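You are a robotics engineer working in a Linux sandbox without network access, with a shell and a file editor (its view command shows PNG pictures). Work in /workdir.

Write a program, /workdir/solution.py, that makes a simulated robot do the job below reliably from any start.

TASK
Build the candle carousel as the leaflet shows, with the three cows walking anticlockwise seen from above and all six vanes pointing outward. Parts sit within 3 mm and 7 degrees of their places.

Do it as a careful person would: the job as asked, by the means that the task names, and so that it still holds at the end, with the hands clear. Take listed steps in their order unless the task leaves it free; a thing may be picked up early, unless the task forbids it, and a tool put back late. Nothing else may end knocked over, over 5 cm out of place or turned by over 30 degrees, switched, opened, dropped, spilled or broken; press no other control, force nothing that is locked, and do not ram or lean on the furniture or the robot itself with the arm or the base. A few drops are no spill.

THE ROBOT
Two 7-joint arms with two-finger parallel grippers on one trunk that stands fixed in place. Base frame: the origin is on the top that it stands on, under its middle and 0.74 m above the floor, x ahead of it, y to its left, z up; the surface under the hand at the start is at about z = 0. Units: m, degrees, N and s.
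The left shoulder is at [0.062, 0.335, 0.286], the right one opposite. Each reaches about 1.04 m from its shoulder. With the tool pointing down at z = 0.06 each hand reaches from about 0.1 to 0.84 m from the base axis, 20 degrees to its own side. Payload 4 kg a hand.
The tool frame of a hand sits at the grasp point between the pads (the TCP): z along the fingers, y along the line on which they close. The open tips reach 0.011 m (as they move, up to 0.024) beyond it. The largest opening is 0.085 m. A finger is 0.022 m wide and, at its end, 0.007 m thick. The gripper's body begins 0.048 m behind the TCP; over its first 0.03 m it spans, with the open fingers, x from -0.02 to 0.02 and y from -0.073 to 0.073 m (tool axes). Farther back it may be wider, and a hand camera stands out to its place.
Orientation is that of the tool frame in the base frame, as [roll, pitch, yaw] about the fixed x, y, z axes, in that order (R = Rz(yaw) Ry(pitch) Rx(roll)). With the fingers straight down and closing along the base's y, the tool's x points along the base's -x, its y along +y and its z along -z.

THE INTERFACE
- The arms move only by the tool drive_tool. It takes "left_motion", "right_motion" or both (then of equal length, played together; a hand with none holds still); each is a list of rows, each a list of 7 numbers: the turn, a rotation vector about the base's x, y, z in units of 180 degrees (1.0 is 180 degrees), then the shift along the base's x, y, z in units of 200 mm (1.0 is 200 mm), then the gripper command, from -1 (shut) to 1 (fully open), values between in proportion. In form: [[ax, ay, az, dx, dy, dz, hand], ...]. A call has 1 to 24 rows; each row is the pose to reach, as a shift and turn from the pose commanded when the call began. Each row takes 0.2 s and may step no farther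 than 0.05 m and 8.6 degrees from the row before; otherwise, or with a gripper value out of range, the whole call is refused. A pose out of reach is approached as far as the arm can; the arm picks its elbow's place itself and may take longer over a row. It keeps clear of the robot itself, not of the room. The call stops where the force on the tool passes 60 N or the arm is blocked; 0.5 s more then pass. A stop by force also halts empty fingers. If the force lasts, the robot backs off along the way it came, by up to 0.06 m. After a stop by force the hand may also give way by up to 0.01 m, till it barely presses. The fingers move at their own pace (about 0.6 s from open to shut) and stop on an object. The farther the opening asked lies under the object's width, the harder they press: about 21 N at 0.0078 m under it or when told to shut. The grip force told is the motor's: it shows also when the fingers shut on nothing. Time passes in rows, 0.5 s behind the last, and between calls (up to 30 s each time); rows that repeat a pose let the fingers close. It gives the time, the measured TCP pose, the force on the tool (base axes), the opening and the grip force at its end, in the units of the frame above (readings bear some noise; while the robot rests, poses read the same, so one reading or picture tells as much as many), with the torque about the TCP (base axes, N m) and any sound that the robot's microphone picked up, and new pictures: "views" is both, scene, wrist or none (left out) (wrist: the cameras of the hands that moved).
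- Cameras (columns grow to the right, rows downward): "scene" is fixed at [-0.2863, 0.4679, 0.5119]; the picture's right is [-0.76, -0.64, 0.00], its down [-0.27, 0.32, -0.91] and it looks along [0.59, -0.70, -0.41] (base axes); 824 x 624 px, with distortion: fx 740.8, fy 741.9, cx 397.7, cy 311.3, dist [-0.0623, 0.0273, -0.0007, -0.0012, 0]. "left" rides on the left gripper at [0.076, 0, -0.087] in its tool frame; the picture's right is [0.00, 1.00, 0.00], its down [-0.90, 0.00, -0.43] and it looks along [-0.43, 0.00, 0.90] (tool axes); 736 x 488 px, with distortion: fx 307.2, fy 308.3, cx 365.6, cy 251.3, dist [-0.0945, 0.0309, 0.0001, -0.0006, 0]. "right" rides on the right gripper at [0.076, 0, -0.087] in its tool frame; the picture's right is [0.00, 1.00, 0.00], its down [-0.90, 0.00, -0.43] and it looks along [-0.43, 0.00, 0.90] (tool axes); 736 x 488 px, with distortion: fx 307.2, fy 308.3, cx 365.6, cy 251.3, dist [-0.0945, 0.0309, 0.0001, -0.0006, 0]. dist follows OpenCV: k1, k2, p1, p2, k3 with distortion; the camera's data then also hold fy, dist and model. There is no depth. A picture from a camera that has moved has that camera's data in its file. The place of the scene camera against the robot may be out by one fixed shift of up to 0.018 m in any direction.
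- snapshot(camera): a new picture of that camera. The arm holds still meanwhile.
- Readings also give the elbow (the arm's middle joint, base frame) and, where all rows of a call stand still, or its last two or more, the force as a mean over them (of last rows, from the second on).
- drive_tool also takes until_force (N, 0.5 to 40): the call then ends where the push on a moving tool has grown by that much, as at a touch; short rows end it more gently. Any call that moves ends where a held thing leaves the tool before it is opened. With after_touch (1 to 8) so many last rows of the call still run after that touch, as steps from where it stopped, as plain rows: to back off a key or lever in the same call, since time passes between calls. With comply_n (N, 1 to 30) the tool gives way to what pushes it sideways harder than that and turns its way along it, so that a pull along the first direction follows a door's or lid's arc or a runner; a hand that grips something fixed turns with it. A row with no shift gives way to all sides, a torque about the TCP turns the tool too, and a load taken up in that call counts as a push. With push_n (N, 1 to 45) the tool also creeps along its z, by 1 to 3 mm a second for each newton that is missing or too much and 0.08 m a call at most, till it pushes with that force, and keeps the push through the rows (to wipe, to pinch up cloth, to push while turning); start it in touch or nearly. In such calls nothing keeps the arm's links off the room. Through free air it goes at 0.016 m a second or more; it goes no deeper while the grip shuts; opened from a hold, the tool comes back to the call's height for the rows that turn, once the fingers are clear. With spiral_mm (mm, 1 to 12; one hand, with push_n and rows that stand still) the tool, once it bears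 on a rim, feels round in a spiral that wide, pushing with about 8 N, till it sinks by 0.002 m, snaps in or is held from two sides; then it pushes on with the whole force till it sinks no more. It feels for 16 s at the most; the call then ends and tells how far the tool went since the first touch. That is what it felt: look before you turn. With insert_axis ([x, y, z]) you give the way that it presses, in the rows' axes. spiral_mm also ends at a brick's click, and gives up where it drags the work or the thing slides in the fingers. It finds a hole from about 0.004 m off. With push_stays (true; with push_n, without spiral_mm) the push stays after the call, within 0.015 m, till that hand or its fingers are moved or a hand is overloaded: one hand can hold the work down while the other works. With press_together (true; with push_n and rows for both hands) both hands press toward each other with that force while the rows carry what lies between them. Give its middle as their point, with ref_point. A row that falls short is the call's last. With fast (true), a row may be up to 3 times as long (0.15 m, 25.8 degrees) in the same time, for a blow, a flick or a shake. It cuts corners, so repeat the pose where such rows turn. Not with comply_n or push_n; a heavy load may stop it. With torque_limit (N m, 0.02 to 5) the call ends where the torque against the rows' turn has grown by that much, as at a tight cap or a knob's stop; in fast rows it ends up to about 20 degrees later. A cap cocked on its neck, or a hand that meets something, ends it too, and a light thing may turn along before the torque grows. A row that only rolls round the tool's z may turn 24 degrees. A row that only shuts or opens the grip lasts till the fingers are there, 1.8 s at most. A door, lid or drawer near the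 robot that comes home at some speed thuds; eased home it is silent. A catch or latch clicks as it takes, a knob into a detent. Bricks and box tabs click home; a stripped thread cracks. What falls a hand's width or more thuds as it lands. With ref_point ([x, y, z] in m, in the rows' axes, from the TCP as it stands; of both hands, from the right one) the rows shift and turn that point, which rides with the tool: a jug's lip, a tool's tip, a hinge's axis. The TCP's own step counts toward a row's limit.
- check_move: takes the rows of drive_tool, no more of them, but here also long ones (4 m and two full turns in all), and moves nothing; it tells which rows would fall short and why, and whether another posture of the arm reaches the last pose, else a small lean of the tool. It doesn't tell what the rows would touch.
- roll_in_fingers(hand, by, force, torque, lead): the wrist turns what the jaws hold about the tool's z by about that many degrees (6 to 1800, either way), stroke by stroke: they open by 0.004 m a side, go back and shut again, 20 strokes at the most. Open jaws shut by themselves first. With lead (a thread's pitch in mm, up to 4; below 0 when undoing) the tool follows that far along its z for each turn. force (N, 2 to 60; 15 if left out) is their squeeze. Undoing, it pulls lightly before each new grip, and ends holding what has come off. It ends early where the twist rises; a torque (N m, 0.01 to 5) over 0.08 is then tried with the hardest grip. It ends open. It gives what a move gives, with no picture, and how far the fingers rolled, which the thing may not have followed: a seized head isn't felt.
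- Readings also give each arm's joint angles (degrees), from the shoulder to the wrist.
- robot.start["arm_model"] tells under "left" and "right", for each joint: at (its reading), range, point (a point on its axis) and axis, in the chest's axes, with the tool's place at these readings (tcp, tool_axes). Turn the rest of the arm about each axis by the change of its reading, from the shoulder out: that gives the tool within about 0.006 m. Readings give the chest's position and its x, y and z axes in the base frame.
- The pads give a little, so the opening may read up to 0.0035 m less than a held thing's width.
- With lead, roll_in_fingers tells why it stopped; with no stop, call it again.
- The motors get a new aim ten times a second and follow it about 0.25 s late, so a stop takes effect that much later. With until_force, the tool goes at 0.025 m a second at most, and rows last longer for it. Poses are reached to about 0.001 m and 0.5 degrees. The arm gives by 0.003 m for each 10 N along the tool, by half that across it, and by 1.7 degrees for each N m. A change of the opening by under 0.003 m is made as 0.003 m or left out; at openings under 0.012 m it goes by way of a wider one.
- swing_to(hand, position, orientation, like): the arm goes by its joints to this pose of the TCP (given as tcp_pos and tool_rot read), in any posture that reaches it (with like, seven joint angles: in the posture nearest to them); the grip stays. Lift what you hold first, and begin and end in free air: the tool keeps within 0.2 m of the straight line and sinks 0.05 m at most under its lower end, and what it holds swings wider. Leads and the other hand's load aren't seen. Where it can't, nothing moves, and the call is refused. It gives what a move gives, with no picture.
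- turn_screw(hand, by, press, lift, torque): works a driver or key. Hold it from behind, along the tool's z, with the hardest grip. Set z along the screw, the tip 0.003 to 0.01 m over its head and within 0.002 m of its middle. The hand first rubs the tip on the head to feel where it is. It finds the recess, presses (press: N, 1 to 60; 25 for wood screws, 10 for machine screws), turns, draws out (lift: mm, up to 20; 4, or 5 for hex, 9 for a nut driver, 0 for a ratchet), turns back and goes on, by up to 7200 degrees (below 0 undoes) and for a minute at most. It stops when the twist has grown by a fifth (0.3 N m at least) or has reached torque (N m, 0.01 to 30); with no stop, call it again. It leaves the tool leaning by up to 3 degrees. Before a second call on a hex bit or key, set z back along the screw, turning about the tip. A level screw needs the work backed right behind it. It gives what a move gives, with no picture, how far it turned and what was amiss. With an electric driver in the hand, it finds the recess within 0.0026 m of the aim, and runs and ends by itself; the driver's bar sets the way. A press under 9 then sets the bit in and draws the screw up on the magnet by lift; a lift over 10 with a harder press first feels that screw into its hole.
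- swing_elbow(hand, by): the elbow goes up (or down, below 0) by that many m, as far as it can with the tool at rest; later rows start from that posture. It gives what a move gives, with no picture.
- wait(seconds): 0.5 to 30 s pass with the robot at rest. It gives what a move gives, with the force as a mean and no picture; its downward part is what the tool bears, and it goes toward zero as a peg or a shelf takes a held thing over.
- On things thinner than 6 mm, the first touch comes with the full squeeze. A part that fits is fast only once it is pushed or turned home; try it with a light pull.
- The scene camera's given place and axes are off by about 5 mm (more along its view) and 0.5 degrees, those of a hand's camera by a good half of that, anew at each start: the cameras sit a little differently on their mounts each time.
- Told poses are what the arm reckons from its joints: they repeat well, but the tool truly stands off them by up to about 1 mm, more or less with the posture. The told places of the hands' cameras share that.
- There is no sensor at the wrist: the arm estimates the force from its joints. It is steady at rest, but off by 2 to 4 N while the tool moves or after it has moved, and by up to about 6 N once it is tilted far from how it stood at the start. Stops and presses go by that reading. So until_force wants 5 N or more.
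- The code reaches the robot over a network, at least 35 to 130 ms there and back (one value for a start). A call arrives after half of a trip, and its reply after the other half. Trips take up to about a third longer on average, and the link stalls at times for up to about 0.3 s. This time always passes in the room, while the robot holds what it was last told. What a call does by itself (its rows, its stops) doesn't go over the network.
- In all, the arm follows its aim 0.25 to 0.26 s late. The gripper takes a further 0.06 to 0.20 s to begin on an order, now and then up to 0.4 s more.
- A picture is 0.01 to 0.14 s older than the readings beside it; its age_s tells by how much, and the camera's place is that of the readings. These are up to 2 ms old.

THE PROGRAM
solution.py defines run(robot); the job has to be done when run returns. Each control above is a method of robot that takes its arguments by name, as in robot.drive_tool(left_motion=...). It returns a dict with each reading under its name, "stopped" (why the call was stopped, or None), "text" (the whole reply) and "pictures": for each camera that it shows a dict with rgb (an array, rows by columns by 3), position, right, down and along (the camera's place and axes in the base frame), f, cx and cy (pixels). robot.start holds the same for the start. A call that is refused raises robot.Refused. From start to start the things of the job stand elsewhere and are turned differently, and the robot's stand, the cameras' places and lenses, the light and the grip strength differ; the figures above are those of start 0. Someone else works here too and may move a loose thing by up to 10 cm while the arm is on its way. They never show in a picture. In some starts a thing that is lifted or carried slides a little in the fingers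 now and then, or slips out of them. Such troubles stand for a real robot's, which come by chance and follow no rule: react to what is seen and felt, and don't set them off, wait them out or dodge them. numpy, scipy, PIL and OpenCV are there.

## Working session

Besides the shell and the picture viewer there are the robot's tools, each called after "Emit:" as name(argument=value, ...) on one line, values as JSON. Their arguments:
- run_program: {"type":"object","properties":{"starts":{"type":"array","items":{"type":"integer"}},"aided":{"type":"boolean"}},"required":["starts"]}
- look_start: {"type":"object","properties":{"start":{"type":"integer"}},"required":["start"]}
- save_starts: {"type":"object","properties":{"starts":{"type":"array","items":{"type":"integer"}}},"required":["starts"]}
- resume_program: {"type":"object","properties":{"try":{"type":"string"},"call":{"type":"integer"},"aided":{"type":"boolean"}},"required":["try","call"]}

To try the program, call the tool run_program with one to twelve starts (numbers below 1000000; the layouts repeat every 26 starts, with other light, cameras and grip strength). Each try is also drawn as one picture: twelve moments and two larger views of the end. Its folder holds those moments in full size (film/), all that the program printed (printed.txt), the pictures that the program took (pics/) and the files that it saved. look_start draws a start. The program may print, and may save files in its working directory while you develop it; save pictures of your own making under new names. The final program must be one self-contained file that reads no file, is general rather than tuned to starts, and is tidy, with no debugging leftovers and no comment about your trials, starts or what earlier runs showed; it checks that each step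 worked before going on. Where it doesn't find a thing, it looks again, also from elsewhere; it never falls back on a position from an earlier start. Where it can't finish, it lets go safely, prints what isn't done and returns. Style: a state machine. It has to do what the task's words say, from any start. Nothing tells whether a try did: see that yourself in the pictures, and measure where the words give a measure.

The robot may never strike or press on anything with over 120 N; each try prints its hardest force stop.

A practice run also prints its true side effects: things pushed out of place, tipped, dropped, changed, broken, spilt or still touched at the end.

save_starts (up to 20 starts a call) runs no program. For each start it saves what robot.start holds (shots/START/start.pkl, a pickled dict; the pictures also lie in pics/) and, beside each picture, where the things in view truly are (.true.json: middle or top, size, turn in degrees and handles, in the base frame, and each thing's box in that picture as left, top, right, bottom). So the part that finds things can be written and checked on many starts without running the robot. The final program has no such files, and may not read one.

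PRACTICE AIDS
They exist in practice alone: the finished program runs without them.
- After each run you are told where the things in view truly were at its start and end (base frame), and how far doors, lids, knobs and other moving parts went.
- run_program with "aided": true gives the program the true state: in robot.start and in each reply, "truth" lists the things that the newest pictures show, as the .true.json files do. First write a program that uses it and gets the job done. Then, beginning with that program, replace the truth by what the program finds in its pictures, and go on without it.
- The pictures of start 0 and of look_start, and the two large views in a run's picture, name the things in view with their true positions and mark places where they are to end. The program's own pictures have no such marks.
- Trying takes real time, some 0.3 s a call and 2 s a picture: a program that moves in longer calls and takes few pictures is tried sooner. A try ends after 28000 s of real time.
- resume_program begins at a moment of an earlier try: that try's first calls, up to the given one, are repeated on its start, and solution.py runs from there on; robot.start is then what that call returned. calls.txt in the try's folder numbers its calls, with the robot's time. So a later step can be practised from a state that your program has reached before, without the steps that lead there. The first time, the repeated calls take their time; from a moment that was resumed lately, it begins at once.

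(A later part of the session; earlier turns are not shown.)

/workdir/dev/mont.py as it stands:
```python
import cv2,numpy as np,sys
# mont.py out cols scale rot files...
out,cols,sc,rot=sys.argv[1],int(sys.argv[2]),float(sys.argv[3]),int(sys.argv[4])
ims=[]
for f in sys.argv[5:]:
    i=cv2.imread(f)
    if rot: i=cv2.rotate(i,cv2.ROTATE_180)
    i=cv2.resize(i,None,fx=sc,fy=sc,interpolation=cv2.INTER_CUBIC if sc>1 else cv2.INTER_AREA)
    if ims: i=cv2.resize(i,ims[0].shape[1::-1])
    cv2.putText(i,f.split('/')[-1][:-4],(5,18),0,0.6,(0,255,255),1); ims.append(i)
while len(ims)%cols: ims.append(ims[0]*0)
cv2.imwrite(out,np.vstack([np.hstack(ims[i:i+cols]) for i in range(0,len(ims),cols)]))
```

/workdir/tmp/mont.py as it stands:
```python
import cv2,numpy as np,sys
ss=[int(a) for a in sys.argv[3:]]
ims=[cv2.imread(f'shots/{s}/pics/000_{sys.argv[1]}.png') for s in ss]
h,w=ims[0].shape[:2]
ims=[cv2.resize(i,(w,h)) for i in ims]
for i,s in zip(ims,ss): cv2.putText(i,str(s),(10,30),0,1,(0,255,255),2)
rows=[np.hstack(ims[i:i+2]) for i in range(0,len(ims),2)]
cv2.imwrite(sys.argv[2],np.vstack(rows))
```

View /workdir/tmp/m.png

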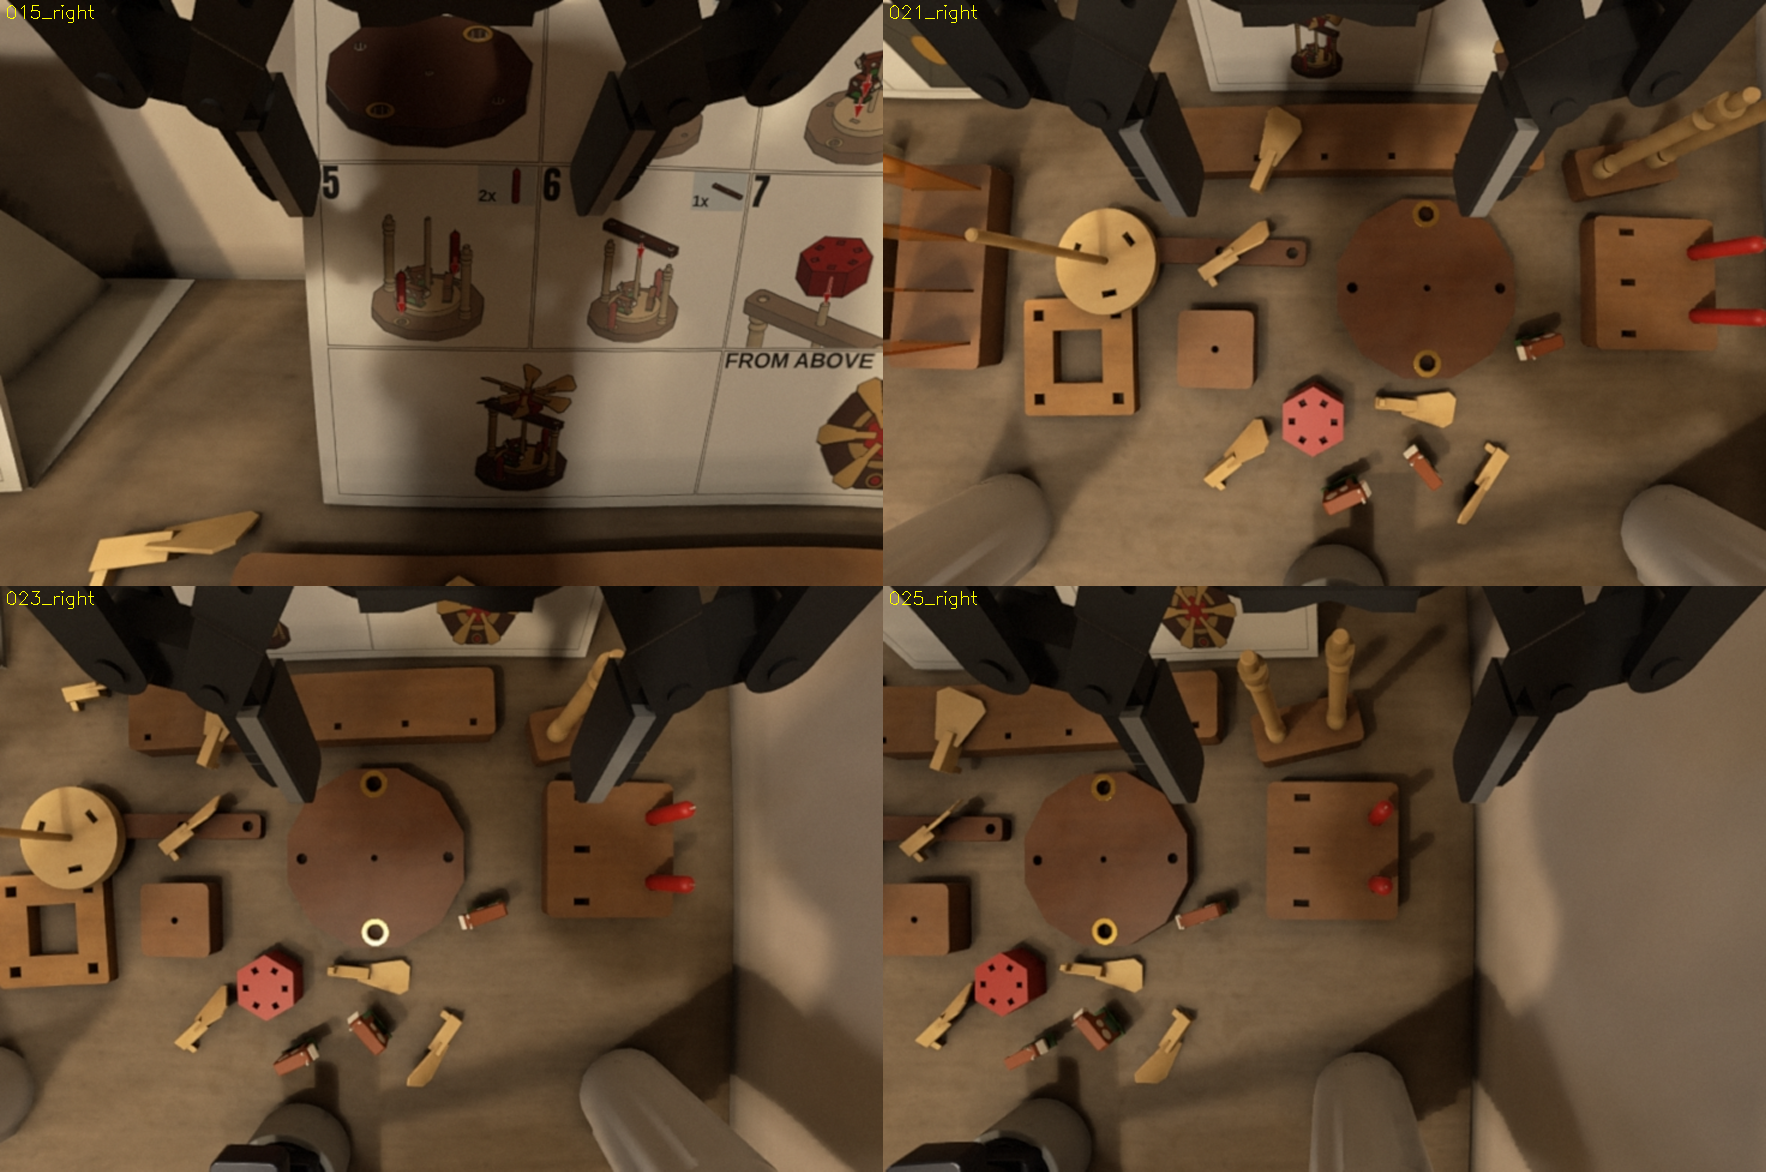

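```bash
cd /workdir; python3 - <<'E'
import pickle,numpy as np
from scipy.spatial.transform import Rotation as Rot
np.set_printoptions(precision=4,suppress=True,linewidth=200)
for s in (0,5):
  d=pickle.load(open(f'shots/{s}/start.pkl','rb'))
  for h in ('left','right'):
    m=d['arm_model'][h]; P=np.array(m['point']);A=np.array(m['axis']);q=-np.radians(m['at'])
    R=np.eye(3);t=np.zeros(3);o=[]
    for i in range(7):
        o.append(np.r_[R@P[i]+t,R@A[i]])
        Ri=Rot.from_rotvec(A[i]/np.linalg.norm(A[i])*q[i]).as_matrix(); t=R@(P[i]-Ri@P[i])+t; R=R@Ri
    print(h);print(np.array(o)); print(R@m['tcp']+t); print((R@np.array(m['tool_axes']).T).T, np.array(m['tcp'])+d['chest position']-np.array(d[h+'_tcp_pos']))
E
```

```text
left
[[ 0.06    0.33   -0.1283  0.      0.     -1.    ]
 [ 0.06    0.3354 -0.      0.      1.      0.    ]
 [ 0.06    0.3417  0.2104  0.     -0.      1.    ]
 [ 0.06    0.3354  0.4208  0.0001  1.     -0.0001]
 [ 0.06    0.329   0.6292 -0.      0.0001  1.    ]
 [ 0.06    0.3288  0.7352  0.0001  1.     -0.0001]
 [ 0.06    0.3286  0.9027 -0.0002  0.0001  1.    ]]
[0.0599 0.3286 1.0447]
[[-1.     -0.     -0.0002]
 [ 0.     -1.      0.0001]
 [-0.0002  0.0001  1.    ]] [-0.0001 -0.0002 -0.0001]
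right
[[ 0.06   -0.33   -0.1283  0.      0.      1.    ]
 [ 0.06   -0.3354  0.     -0.      1.      0.    ]
 [ 0.06   -0.3417  0.2104 -0.     -0.     -1.    ]
 [ 0.06   -0.3355  0.4208 -0.      1.     -0.0001]
 [ 0.06   -0.329   0.6292 -0.0002 -0.0001 -1.    ]
 [ 0.06   -0.3289  0.7352 -0.0001  1.     -0.    ]
 [ 0.06   -0.3286  0.9027 -0.0001 -0.     -1.    ]]
[ 0.06   -0.3286  1.0447]
[[-1.     -0.      0.0001]
 [ 0.     -1.      0.    ]
 [ 0.0001  0.      1.    ]] [-0.0003  0.0001  0.    ]
left
[[ 0.06    0.33   -0.1283  0.      0.     -1.    ]
 [ 0.06    0.3354  0.      0.      0.9999  0.    ]
 [ 0.06    0.3418  0.2105 -0.      0.      1.    ]
 [ 0.06    0.3354  0.4208  0.0001  1.     -0.    ]
 [ 0.0601  0.329   0.6292 -0.      0.      1.    ]
 [ 0.06    0.3289  0.7352  0.      1.     -0.    ]
 [ 0.06    0.3287  0.9027  0.      0.0001  1.    ]]
[0.0601 0.3286 1.0447]
[[-1.      0.0001  0.    ]
 [-0.0001 -1.      0.0001]
 [ 0.      0.0001  1.    ]] [-0.0001  0.      0.0001]
right
[[ 0.06   -0.33   -0.1283  0.      0.      1.    ]
 [ 0.06   -0.3354  0.      0.0001  1.      0.    ]
 [ 0.06   -0.3417  0.2104 -0.0001  0.     -1.    ]
 [ 0.06   -0.3354  0.4208  0.      1.      0.0001]
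 [ 0.0601 -0.329   0.6292 -0.      0.0001 -1.    ]
 [ 0.0601 -0.3289  0.7352 -0.0001  1.      0.0001]
 [ 0.0602 -0.3287  0.9026 -0.0001  0.0001 -1.    ]]
[ 0.0602 -0.3287  1.0447]
[[-1.     -0.0001  0.0001]
 [ 0.0001 -1.     -0.0001]
 [ 0.0001 -0.0001  1.    ]] [-0.0002  0.0001  0.0001]
```

```bash
cd /workdir; mkdir -p src; cat > src/a_geometry.py <<'E'
import itertools
import math

import cv2
import numpy as np
from scipy import ndimage
from scipy.optimize import least_squares
from scipy.spatial import ConvexHull
from scipy.spatial.transform import Rotation

MM = 0.001
X, Y, Z = np.eye(3)


# ------------------------------------------------------------------ rigid motions

def unit(v):
    v = np.asarray(v, float)
    return v / np.maximum(np.linalg.norm(v, axis=-1, keepdims=True), 1e-12)


def norm(v):
    return np.linalg.norm(v, axis=-1)


def pose(rotation=None, position=(0, 0, 0)):
    out = np.eye(4)
    if rotation is not None:
        out[:3, :3] = rotation
    out[:3, 3] = position
    return out


def shift(position):
    return pose(None, position)


def turn(axis, degrees):
    return pose(Rotation.from_rotvec(unit(axis) * math.radians(degrees)).as_matrix())


def twist(step):
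    """The motion made of a rotation vector and a shift."""
    return pose(cv2.Rodrigues(np.array(step[:3], float))[0], step[3:6])


def about(point, motion):
    """The motion carried out about a point instead of the origin."""
    return shift(point) @ motion @ shift(-np.asarray(point))


def frame(z, x, position=(0, 0, 0)):
    """The pose with this z axis and an x axis as near to the given one as can be."""
    z = unit(z)
    x = unit(x - z * np.dot(x, z))
    return pose(np.stack([x, np.cross(z, x), z], 1), position)


def inverse(t):
    return pose(t[:3, :3].T, -t[:3, :3].T @ t[:3, 3])


def apply(t, points):
    return np.asarray(points) @ t[:3, :3].T + t[:3, 3]


def rotation_vector(t):
    return Rotation.from_matrix(t[..., :3, :3]).as_rotvec()


def angle_between(a, b):
    return math.degrees(math.acos(np.clip(np.dot(unit(a), unit(b)), -1, 1)))


def difference(a, b):
    """Distance and angle in degrees between two poses."""
    return norm(a[:3, 3] - b[:3, 3]), math.degrees(norm(rotation_vector(a @ inverse(b))))


def between(a, b, share):
    step = rotation_vector(b @ inverse(a)) * share
    return pose(cv2.Rodrigues(step)[0] @ a[:3, :3], a[:3, 3] + share * (b[:3, 3] - a[:3, 3]))


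def heading(direction):
    return math.degrees(math.atan2(direction[1], direction[0]))


def level(degrees):
    return np.array([math.cos(math.radians(degrees)), math.sin(math.radians(degrees)), 0.0])


def upright(position, degrees=0.0):
    return shift(position) @ turn(Z, degrees)


def align(a, b):
    """The smallest turn that takes direction a to direction b."""
    axis = np.cross(unit(a), unit(b))
    if norm(axis) < 1e-9:
        return np.eye(4) if np.dot(a, b) > 0 else turn(np.cross(a, [0.3, 0.5, 0.8]), 180)
    return turn(axis, angle_between(a, b))


def wrapped(angle, period=360.0):
    return (angle + period / 2) % period - period / 2
E
cat > src/d_kinematics.py <<'E'


# ------------------------------------------------------------------ kinematics

def spin(axis, angles):
    """Rotation matrices about one axis for many angles."""
    k = np.cross(np.eye(3), axis)
    a = np.asarray(angles)[..., None, None]
    return np.eye(3) + np.sin(a) * k + (1 - np.cos(a)) * (k @ k)


class Kinematics:
    """One arm, with joint angles in radians and poses in the base frame."""

    def __init__(self, model, chest):
        self.limits = np.radians(model["range"])
        self.points = apply(chest, model["point"])
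        self.axes = unit(np.array(model["axis"]) @ chest[:3, :3].T)
        self.tool = chest @ frame(model["tool_axes"][2], np.array(model["tool_axes"][0]), model["tcp"])
        links, tools = self.forward(-np.radians(model["at"])[None])
        self.points = np.array([apply(t, p) for t, p in zip(links[0], self.points)])
        self.axes = np.array([t[:3, :3] @ a for t, a in zip(links[0], self.axes)])
        self.tool = tools[0]
        self.shoulder = self.points[1]
        self.upper = norm(self.points[3] - self.points[1])
        self.fore = norm(self.points[5] - self.points[3])
        self.hand = norm(self.tool[:3, 3] - self.points[5])
        self.senses = np.sign(self.axes.sum(1))

    def forward(self, q):
        """How each link has moved from the stretched-up posture, and the tool's pose."""
        steps = np.zeros((len(q), 7, 4, 4))
        steps[..., 3, 3] = 1
        for j in range(7):
            r = spin(self.axes[j], q[:, j])
            steps[:, j, :3, :3] = r
            steps[:, j, :3, 3] = self.points[j] - r @ self.points[j]
            if j:
                steps[:, j] = steps[:, j - 1] @ steps[:, j]
        return steps, steps[:, 6] @ self.tool

    def tool_at(self, q):
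        return self.forward(np.asarray(q)[None])[1][0]

    def room(self, q):
        """How far the joints are from their limits at the least."""
        return np.minimum(q - self.limits[:, 0], self.limits[:, 1] - q).min(-1)

    def guesses(self, target, swivels):
        """Closed-form postures that leave out the small sideways offsets of the links."""
        reach = target[:3, 3] - self.hand * target[:3, 2] - self.shoulder
        d = norm(reach)
        bend = (d * d - self.upper ** 2 - self.fore ** 2) / (2 * self.upper * self.fore)
        if abs(bend) >= 1:
            return np.zeros((0, 7))
        u = reach / d
        v = unit(Z - u * u[2])
        along = (d * d + self.upper ** 2 - self.fore ** 2) / (2 * d)
        a = np.radians(swivels)[:, None]
        elbow = along * u + math.sqrt(self.upper ** 2 - along ** 2) * (np.cos(a) * v + np.sin(a) * np.cross(u, v))
        q = np.zeros((len(elbow), 7))
        q[:, 0] = np.arctan2(elbow[:, 1], elbow[:, 0])
        q[:, 1] = np.arccos(np.clip(elbow[:, 2] / self.upper, -1, 1))
        r = spin(Z, q[:, 0]) @ spin(Y, q[:, 1])
        fore = np.einsum("nji,nj->ni", r, reach - elbow)
        q[:, 2] = np.arctan2(fore[:, 1], fore[:, 0])
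        q[:, 3] = math.acos(bend)
        r = r @ spin(Z, q[:, 2]) @ spin(Y, q[:, 3])
        wrist = r.transpose(0, 2, 1) @ target[:3, :3] @ self.tool[:3, :3].T
        q[:, 4] = np.arctan2(wrist[:, 1, 2], wrist[:, 0, 2])
        q[:, 5] = np.arccos(np.clip(wrist[:, 2, 2], -1, 1))
        q[:, 6] = np.arctan2(wrist[:, 2, 1], -wrist[:, 2, 0])
        q = np.vstack([q, q * [1, -1, 1, 1, 1, 1, 1] + [np.pi, 0, np.pi, 0, 0, 0, 0]])
        q = np.vstack([q, q * [1, 1, 1, 1, 1, -1, 1] + [0, 0, 0, 0, np.pi, 0, np.pi]])
        return wrapped(q * self.senses, 2 * np.pi)

    def solve(self, target, q, rounds=4):
        """Bring each posture to the target by least joint motion; also tells which got there."""
        q = np.array(q, float)
        for k in range(rounds + 1):
            links, tools = self.forward(q)
            miss = np.hstack([0.3 * rotation_vector(target[..., :3, :3] @ tools[:, :3, :3].transpose(0, 2, 1)),
                              target[..., :3, 3] - tools[:, :3, 3]])
            if k == rounds or np.abs(miss).max() < 2e-5:
                break
            axes = np.einsum("njab,jb->nja", links[..., :3, :3], self.axes)
            points = np.einsum("njab,jb->nja", links[..., :3, :3], self.points) + links[..., :3, 3]
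            jacobian = np.concatenate([0.3 * axes, np.cross(axes, tools[:, None, :3, 3] - points)], 2)
            gram = jacobian.transpose(0, 2, 1) @ jacobian + 1e-5 * np.eye(6)
            q += np.clip((jacobian @ np.linalg.solve(gram, miss[..., None]))[..., 0], -0.4, 0.4)
        return q, norm(miss) < 5e-4
E
cat > dev/lib.py <<'E'
import glob,json,pickle,sys,time,os
_src=''.join(open(f).read() for f in sorted(glob.glob('/workdir/src/*.py')))
open('/workdir/tmp/_all.py','w').write(_src)
exec(compile(_src,'/workdir/tmp/_all.py','exec'))
np.set_printoptions(precision=4,suppress=True,linewidth=200)
def load_start(s): return pickle.load(open(f'/workdir/shots/{s%26}/start.pkl','rb'))
def load_pic(path):
    d=json.load(open(path[:-4]+'.json')); d['rgb']=cv2.imread(path)[:,:,::-1].copy(); return d
def pic_pose(d): return frame(d['along'],np.array(d['right']),d['position'])
def proj(d,pts):
    c=apply(inverse(pic_pose(d)),pts); x,y=c[:,0]/c[:,2],c[:,1]/c[:,2]; r=x*x+y*y; k=d['dist']
    g=1+k[0]*r+k[1]*r*r
    return np.stack([d['f']*(x*g+2*k[2]*x*y+k[3]*(r+2*x*x))+d['cx'],d['fy']*(y*g+k[2]*(r+2*y*y)+2*k[3]*x*y)+d['cy']],1),c[:,2]
def ray(d,uv):
    K=np.array([[d['f'],0,d['cx']],[0,d['fy'],d['cy']],[0,0,1]]); n=cv2.undistortPoints(np.array([[uv]],float),K,np.array(d['dist'],float))[0,0]
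    T=pic_pose(d); return T[:3,3],unit(T[:3,:3]@[n[0],n[1],1])
def triang(obs):
    A=np.zeros((3,3));b=np.zeros(3)
    for d,uv in obs:
        o,r=ray(d,uv); M=np.eye(3)-np.outer(r,r); A+=M; b+=M@o
    return np.linalg.solve(A,b)
def onplane(d,uv,z=0):
    o,r=ray(d,uv); return o+r*(z-o[2])/r[2]
E
cat > tmp/t1.py <<'E'
exec(open('/workdir/dev/lib.py').read())
d=load_start(0)
for h in('left','right'):
    K=Kinematics(d['arm_model'][h],shift(d['chest position']))
    q=np.radians(d[h+'_joint angles']);T=K.tool_at(q);print(T[:3,3],d[h+'_tcp_pos'])
    t=time.time();g=K.guesses(T,np.arange(-60,61,15));print(time.time()-t);t=time.time();qq,ok=K.solve(T,g);print(time.time()-t,ok.mean(),np.abs(qq-g).max());print(np.degrees(qq[:9]).round(),np.degrees(q))
P=lambda s:load_pic(f'shots/{s}/pics/000_scene.png')
s0,s1,s2,s4,s5,s7,s11=[P(i) for i in (0,1,2,4,5,7,11)]
print('plate front',triang([(s0,(430,447)),(s2,(415,500)),(s4,(370,445)),(s7,(1150-824,1110-624))]))
print('pole foot',triang([(s0,(498,482)),(s2,(422,545)),(s4,(422,492)),(s7,(1130-824,1170-624))]))
print('plate back cup',triang([(s0,(576,503)),(s4,(477,537)),(s5,(1590-824,355))]))
E
python3 tmp/t1.py; python3 dev/mont.py tmp/m.png 2 1 0 shots/{5,11,24,22}/pics/000_scene.png
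```

```text
[0.5403 0.0584 0.3088] [0.5401, 0.0581, 0.3092]
0.00040030479431152344
0.0018427371978759766 1.0 0.05992704441897123
[[  3.  51. -76.  57.  50. 101. 121.]
 [  6.  45. -60.  57.  38.  95. 128.]
 [ 11.  40. -42.  57.  26.  91. 135.]
 [ 19.  36. -22.  58.  13.  88. 142.]
 [ 29.  34.   0.  58.  -0.  87. 151.]
 [ 40.  35.  22.  59. -13.  88. 159.]
 [ 49.  38.  43.  59. -25.  91. 167.]
 [ 56.  42.  61.  60. -36.  95. 174.]
 [ 59.  48.  77.  60. -48. 101. 180.]] [ 19.4  36.1 -21.2  57.7  12.3  88.1 142.8]
[ 0.508  -0.367   0.2493] [0.5083, -0.3676, 0.2494]
0.00027871131896972656
0.0014941692352294922 1.0 0.07154403965356826
[[  42.   46.   89.   92.  -46.   88. -131.]
 [  39.   37.   75.   92.  -36.   80. -140.]
 [  32.   29.   57.   91.  -25.   73. -151.]
 [  17.   24.   33.   91.  -13.   69. -162.]
 [  -5.   22.    0.   90.   -0.   68. -175.]
 [ -26.   25.  -32.   89.   14.   69.  172.]
 [ -39.   32.  -56.   89.   27.   74.  160.]
 [ -45.   41.  -73.   88.   39.   80.  150.]
 [ -47.   49.  -86.   88.   49.   88.  141.]] [  35.6   32.1   64.9   91.4  -29.8   75.7 -146.5]
plate front [ 0.0753 -0.0034  0.1015]
pole foot [ 0.0096 -0.0078  0.0888]
plate back cup [-0.0837  0.0088  0.1275]
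```

View /workdir/tmp/m.png

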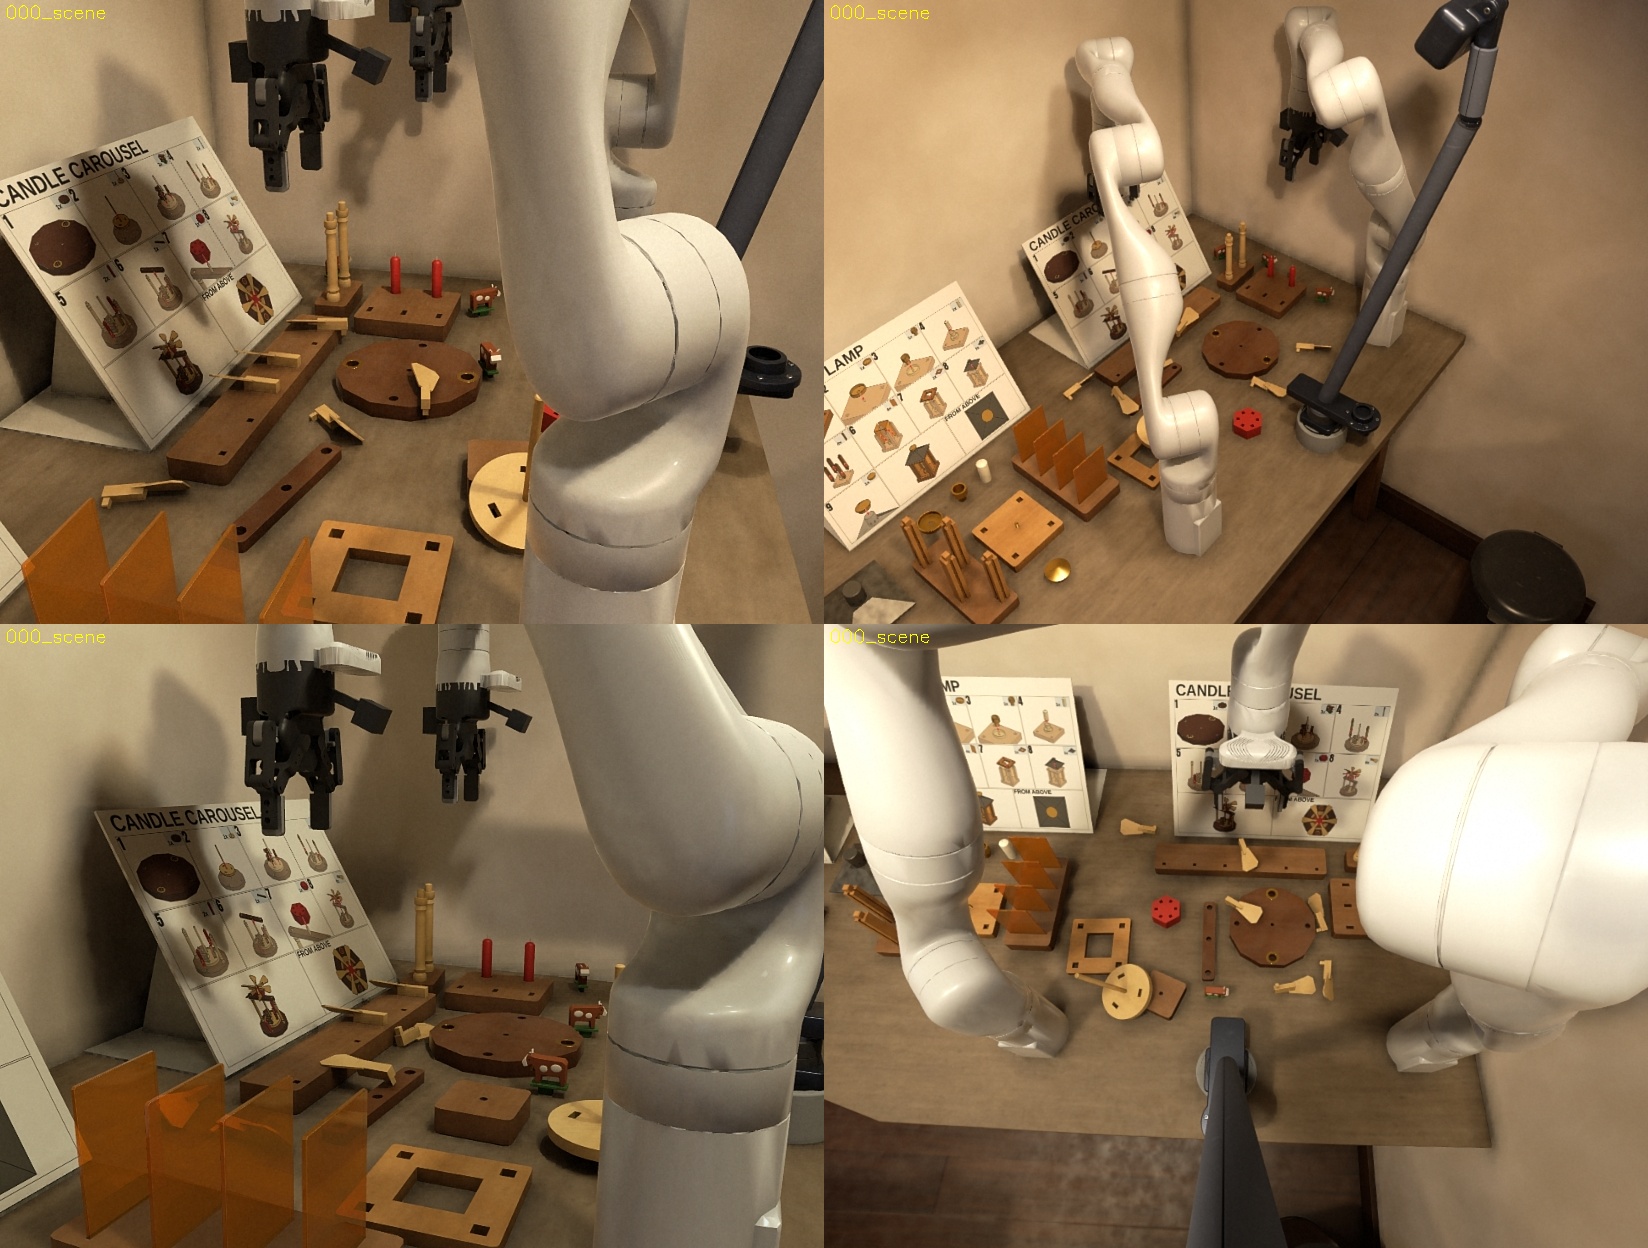

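```bash
cd /workdir; cat > tmp/t2.py <<'E'
exec(open('/workdir/dev/lib.py').read())
def wire(im,d,T,lo,hi,S,off,col=(0,255,0)):
    c=np.array(list(itertools.product(*zip(lo,hi))));uv,_=proj(d,apply(T,c));uv=(uv+0.5-off)*S
    for i in range(8):
        for j in range(i):
            if bin(i^j).count('1')==1: cv2.line(im,tuple(uv[i].astype(int).tolist()),tuple(uv[j].astype(int).tolist()),col,1,cv2.LINE_AA)
outs=[]
for s,off in((5,(190,0)),(24,(190,0)),(2,(180,0)),(7,(200,0))):
    st=load_start(s);d=load_pic(f'shots/{s}/pics/000_scene.png');S=3.5
    im=cv2.resize(d['rgb'][off[1]:off[1]+230,off[0]:off[0]+240,::-1],None,fx=S,fy=S,interpolation=cv2.INTER_CUBIC)
    im=(255*(im/255.)**0.6).astype(np.uint8)
    T=pose(Rotation.from_euler('xyz',st['left_tool_rot'],degrees=True).as_matrix(),st['left_tcp_pos'])
    for sg in(1,-1): wire(im,d,T,(-.011,sg*.0427,-.0265),(.011,sg*.0497,.011),S,off)
    wire(im,d,T,(-.02,-.073,-.078),(.02,.073,-.048),S,off,(255,0,0))
    wire(im,d,T,(-.04,-.04,-.142),(.04,.04,-.078),S,off,(0,255,255))
    wire(im,d,T,(.03,-.046,-.172),(.075,.046,-.146),S,off,(0,0,255))
    wire(im,d,T@shift((.076,0,-.087))@turn(Y,-25.5),(-.0125,-.0125,-.025),(.0125,.0125,0),S,off,(255,0,255))
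    outs.append(im)
cv2.imwrite('tmp/m.png',np.vstack([np.hstack(outs[:2]),np.hstack(outs[2:])]))
outs=[]
for s in (11,22,1,21):
    st=load_start(s);d=load_pic(f'shots/{s}/pics/000_scene.png');im=d['rgb'][:,:,::-1].copy()
    def circ(p,r,col=(0,255,0)):
        uv,z=proj(d,np.array(p))
        for u,zz,rr in zip(uv,z,np.broadcast_to(r,len(z))):
            if zz>.1 and abs(u).max()<2000: cv2.circle(im,tuple(u.astype(int).tolist()),int(rr*d['f']/zz),col,1,cv2.LINE_AA)
    for h in('left','right'):
        K=Kinematics(st['arm_model'][h],shift(st['chest position']));L,T=K.forward(np.radians(st[h+'_joint angles'])[None]);L=L[0]
        b=K.points[0]*[1,1,0]
        for j,zs,r in((0,[.05,.15],.055),(0,[.286],.075),(1,[.36,.43,.5],.055),(2,[.57,.64],.055),(2,[.707],.07),(3,[.78,.85,.91],.05),(4,[.96],.05),(4,[1.021],.06),(5,[1.08,1.13,1.18],.045)):
            circ(apply(L[j],[b+Z*z for z in zs]),r)
    circ([[0.0-0.2*t,0,.1+t] for t in np.arange(0,.8,.1)],.025,(0,0,255))
    wire(im,d,np.eye(4),(-.12,-.027,.085),(.078,.027,.115),1,(0,0),(0,0,255))
    outs.append(im)
cv2.imwrite('tmp/m2.png',np.vstack([np.hstack(outs[:2]),np.hstack(outs[2:])]))
E
python3 tmp/t2.py
```

```text
(no output)
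```

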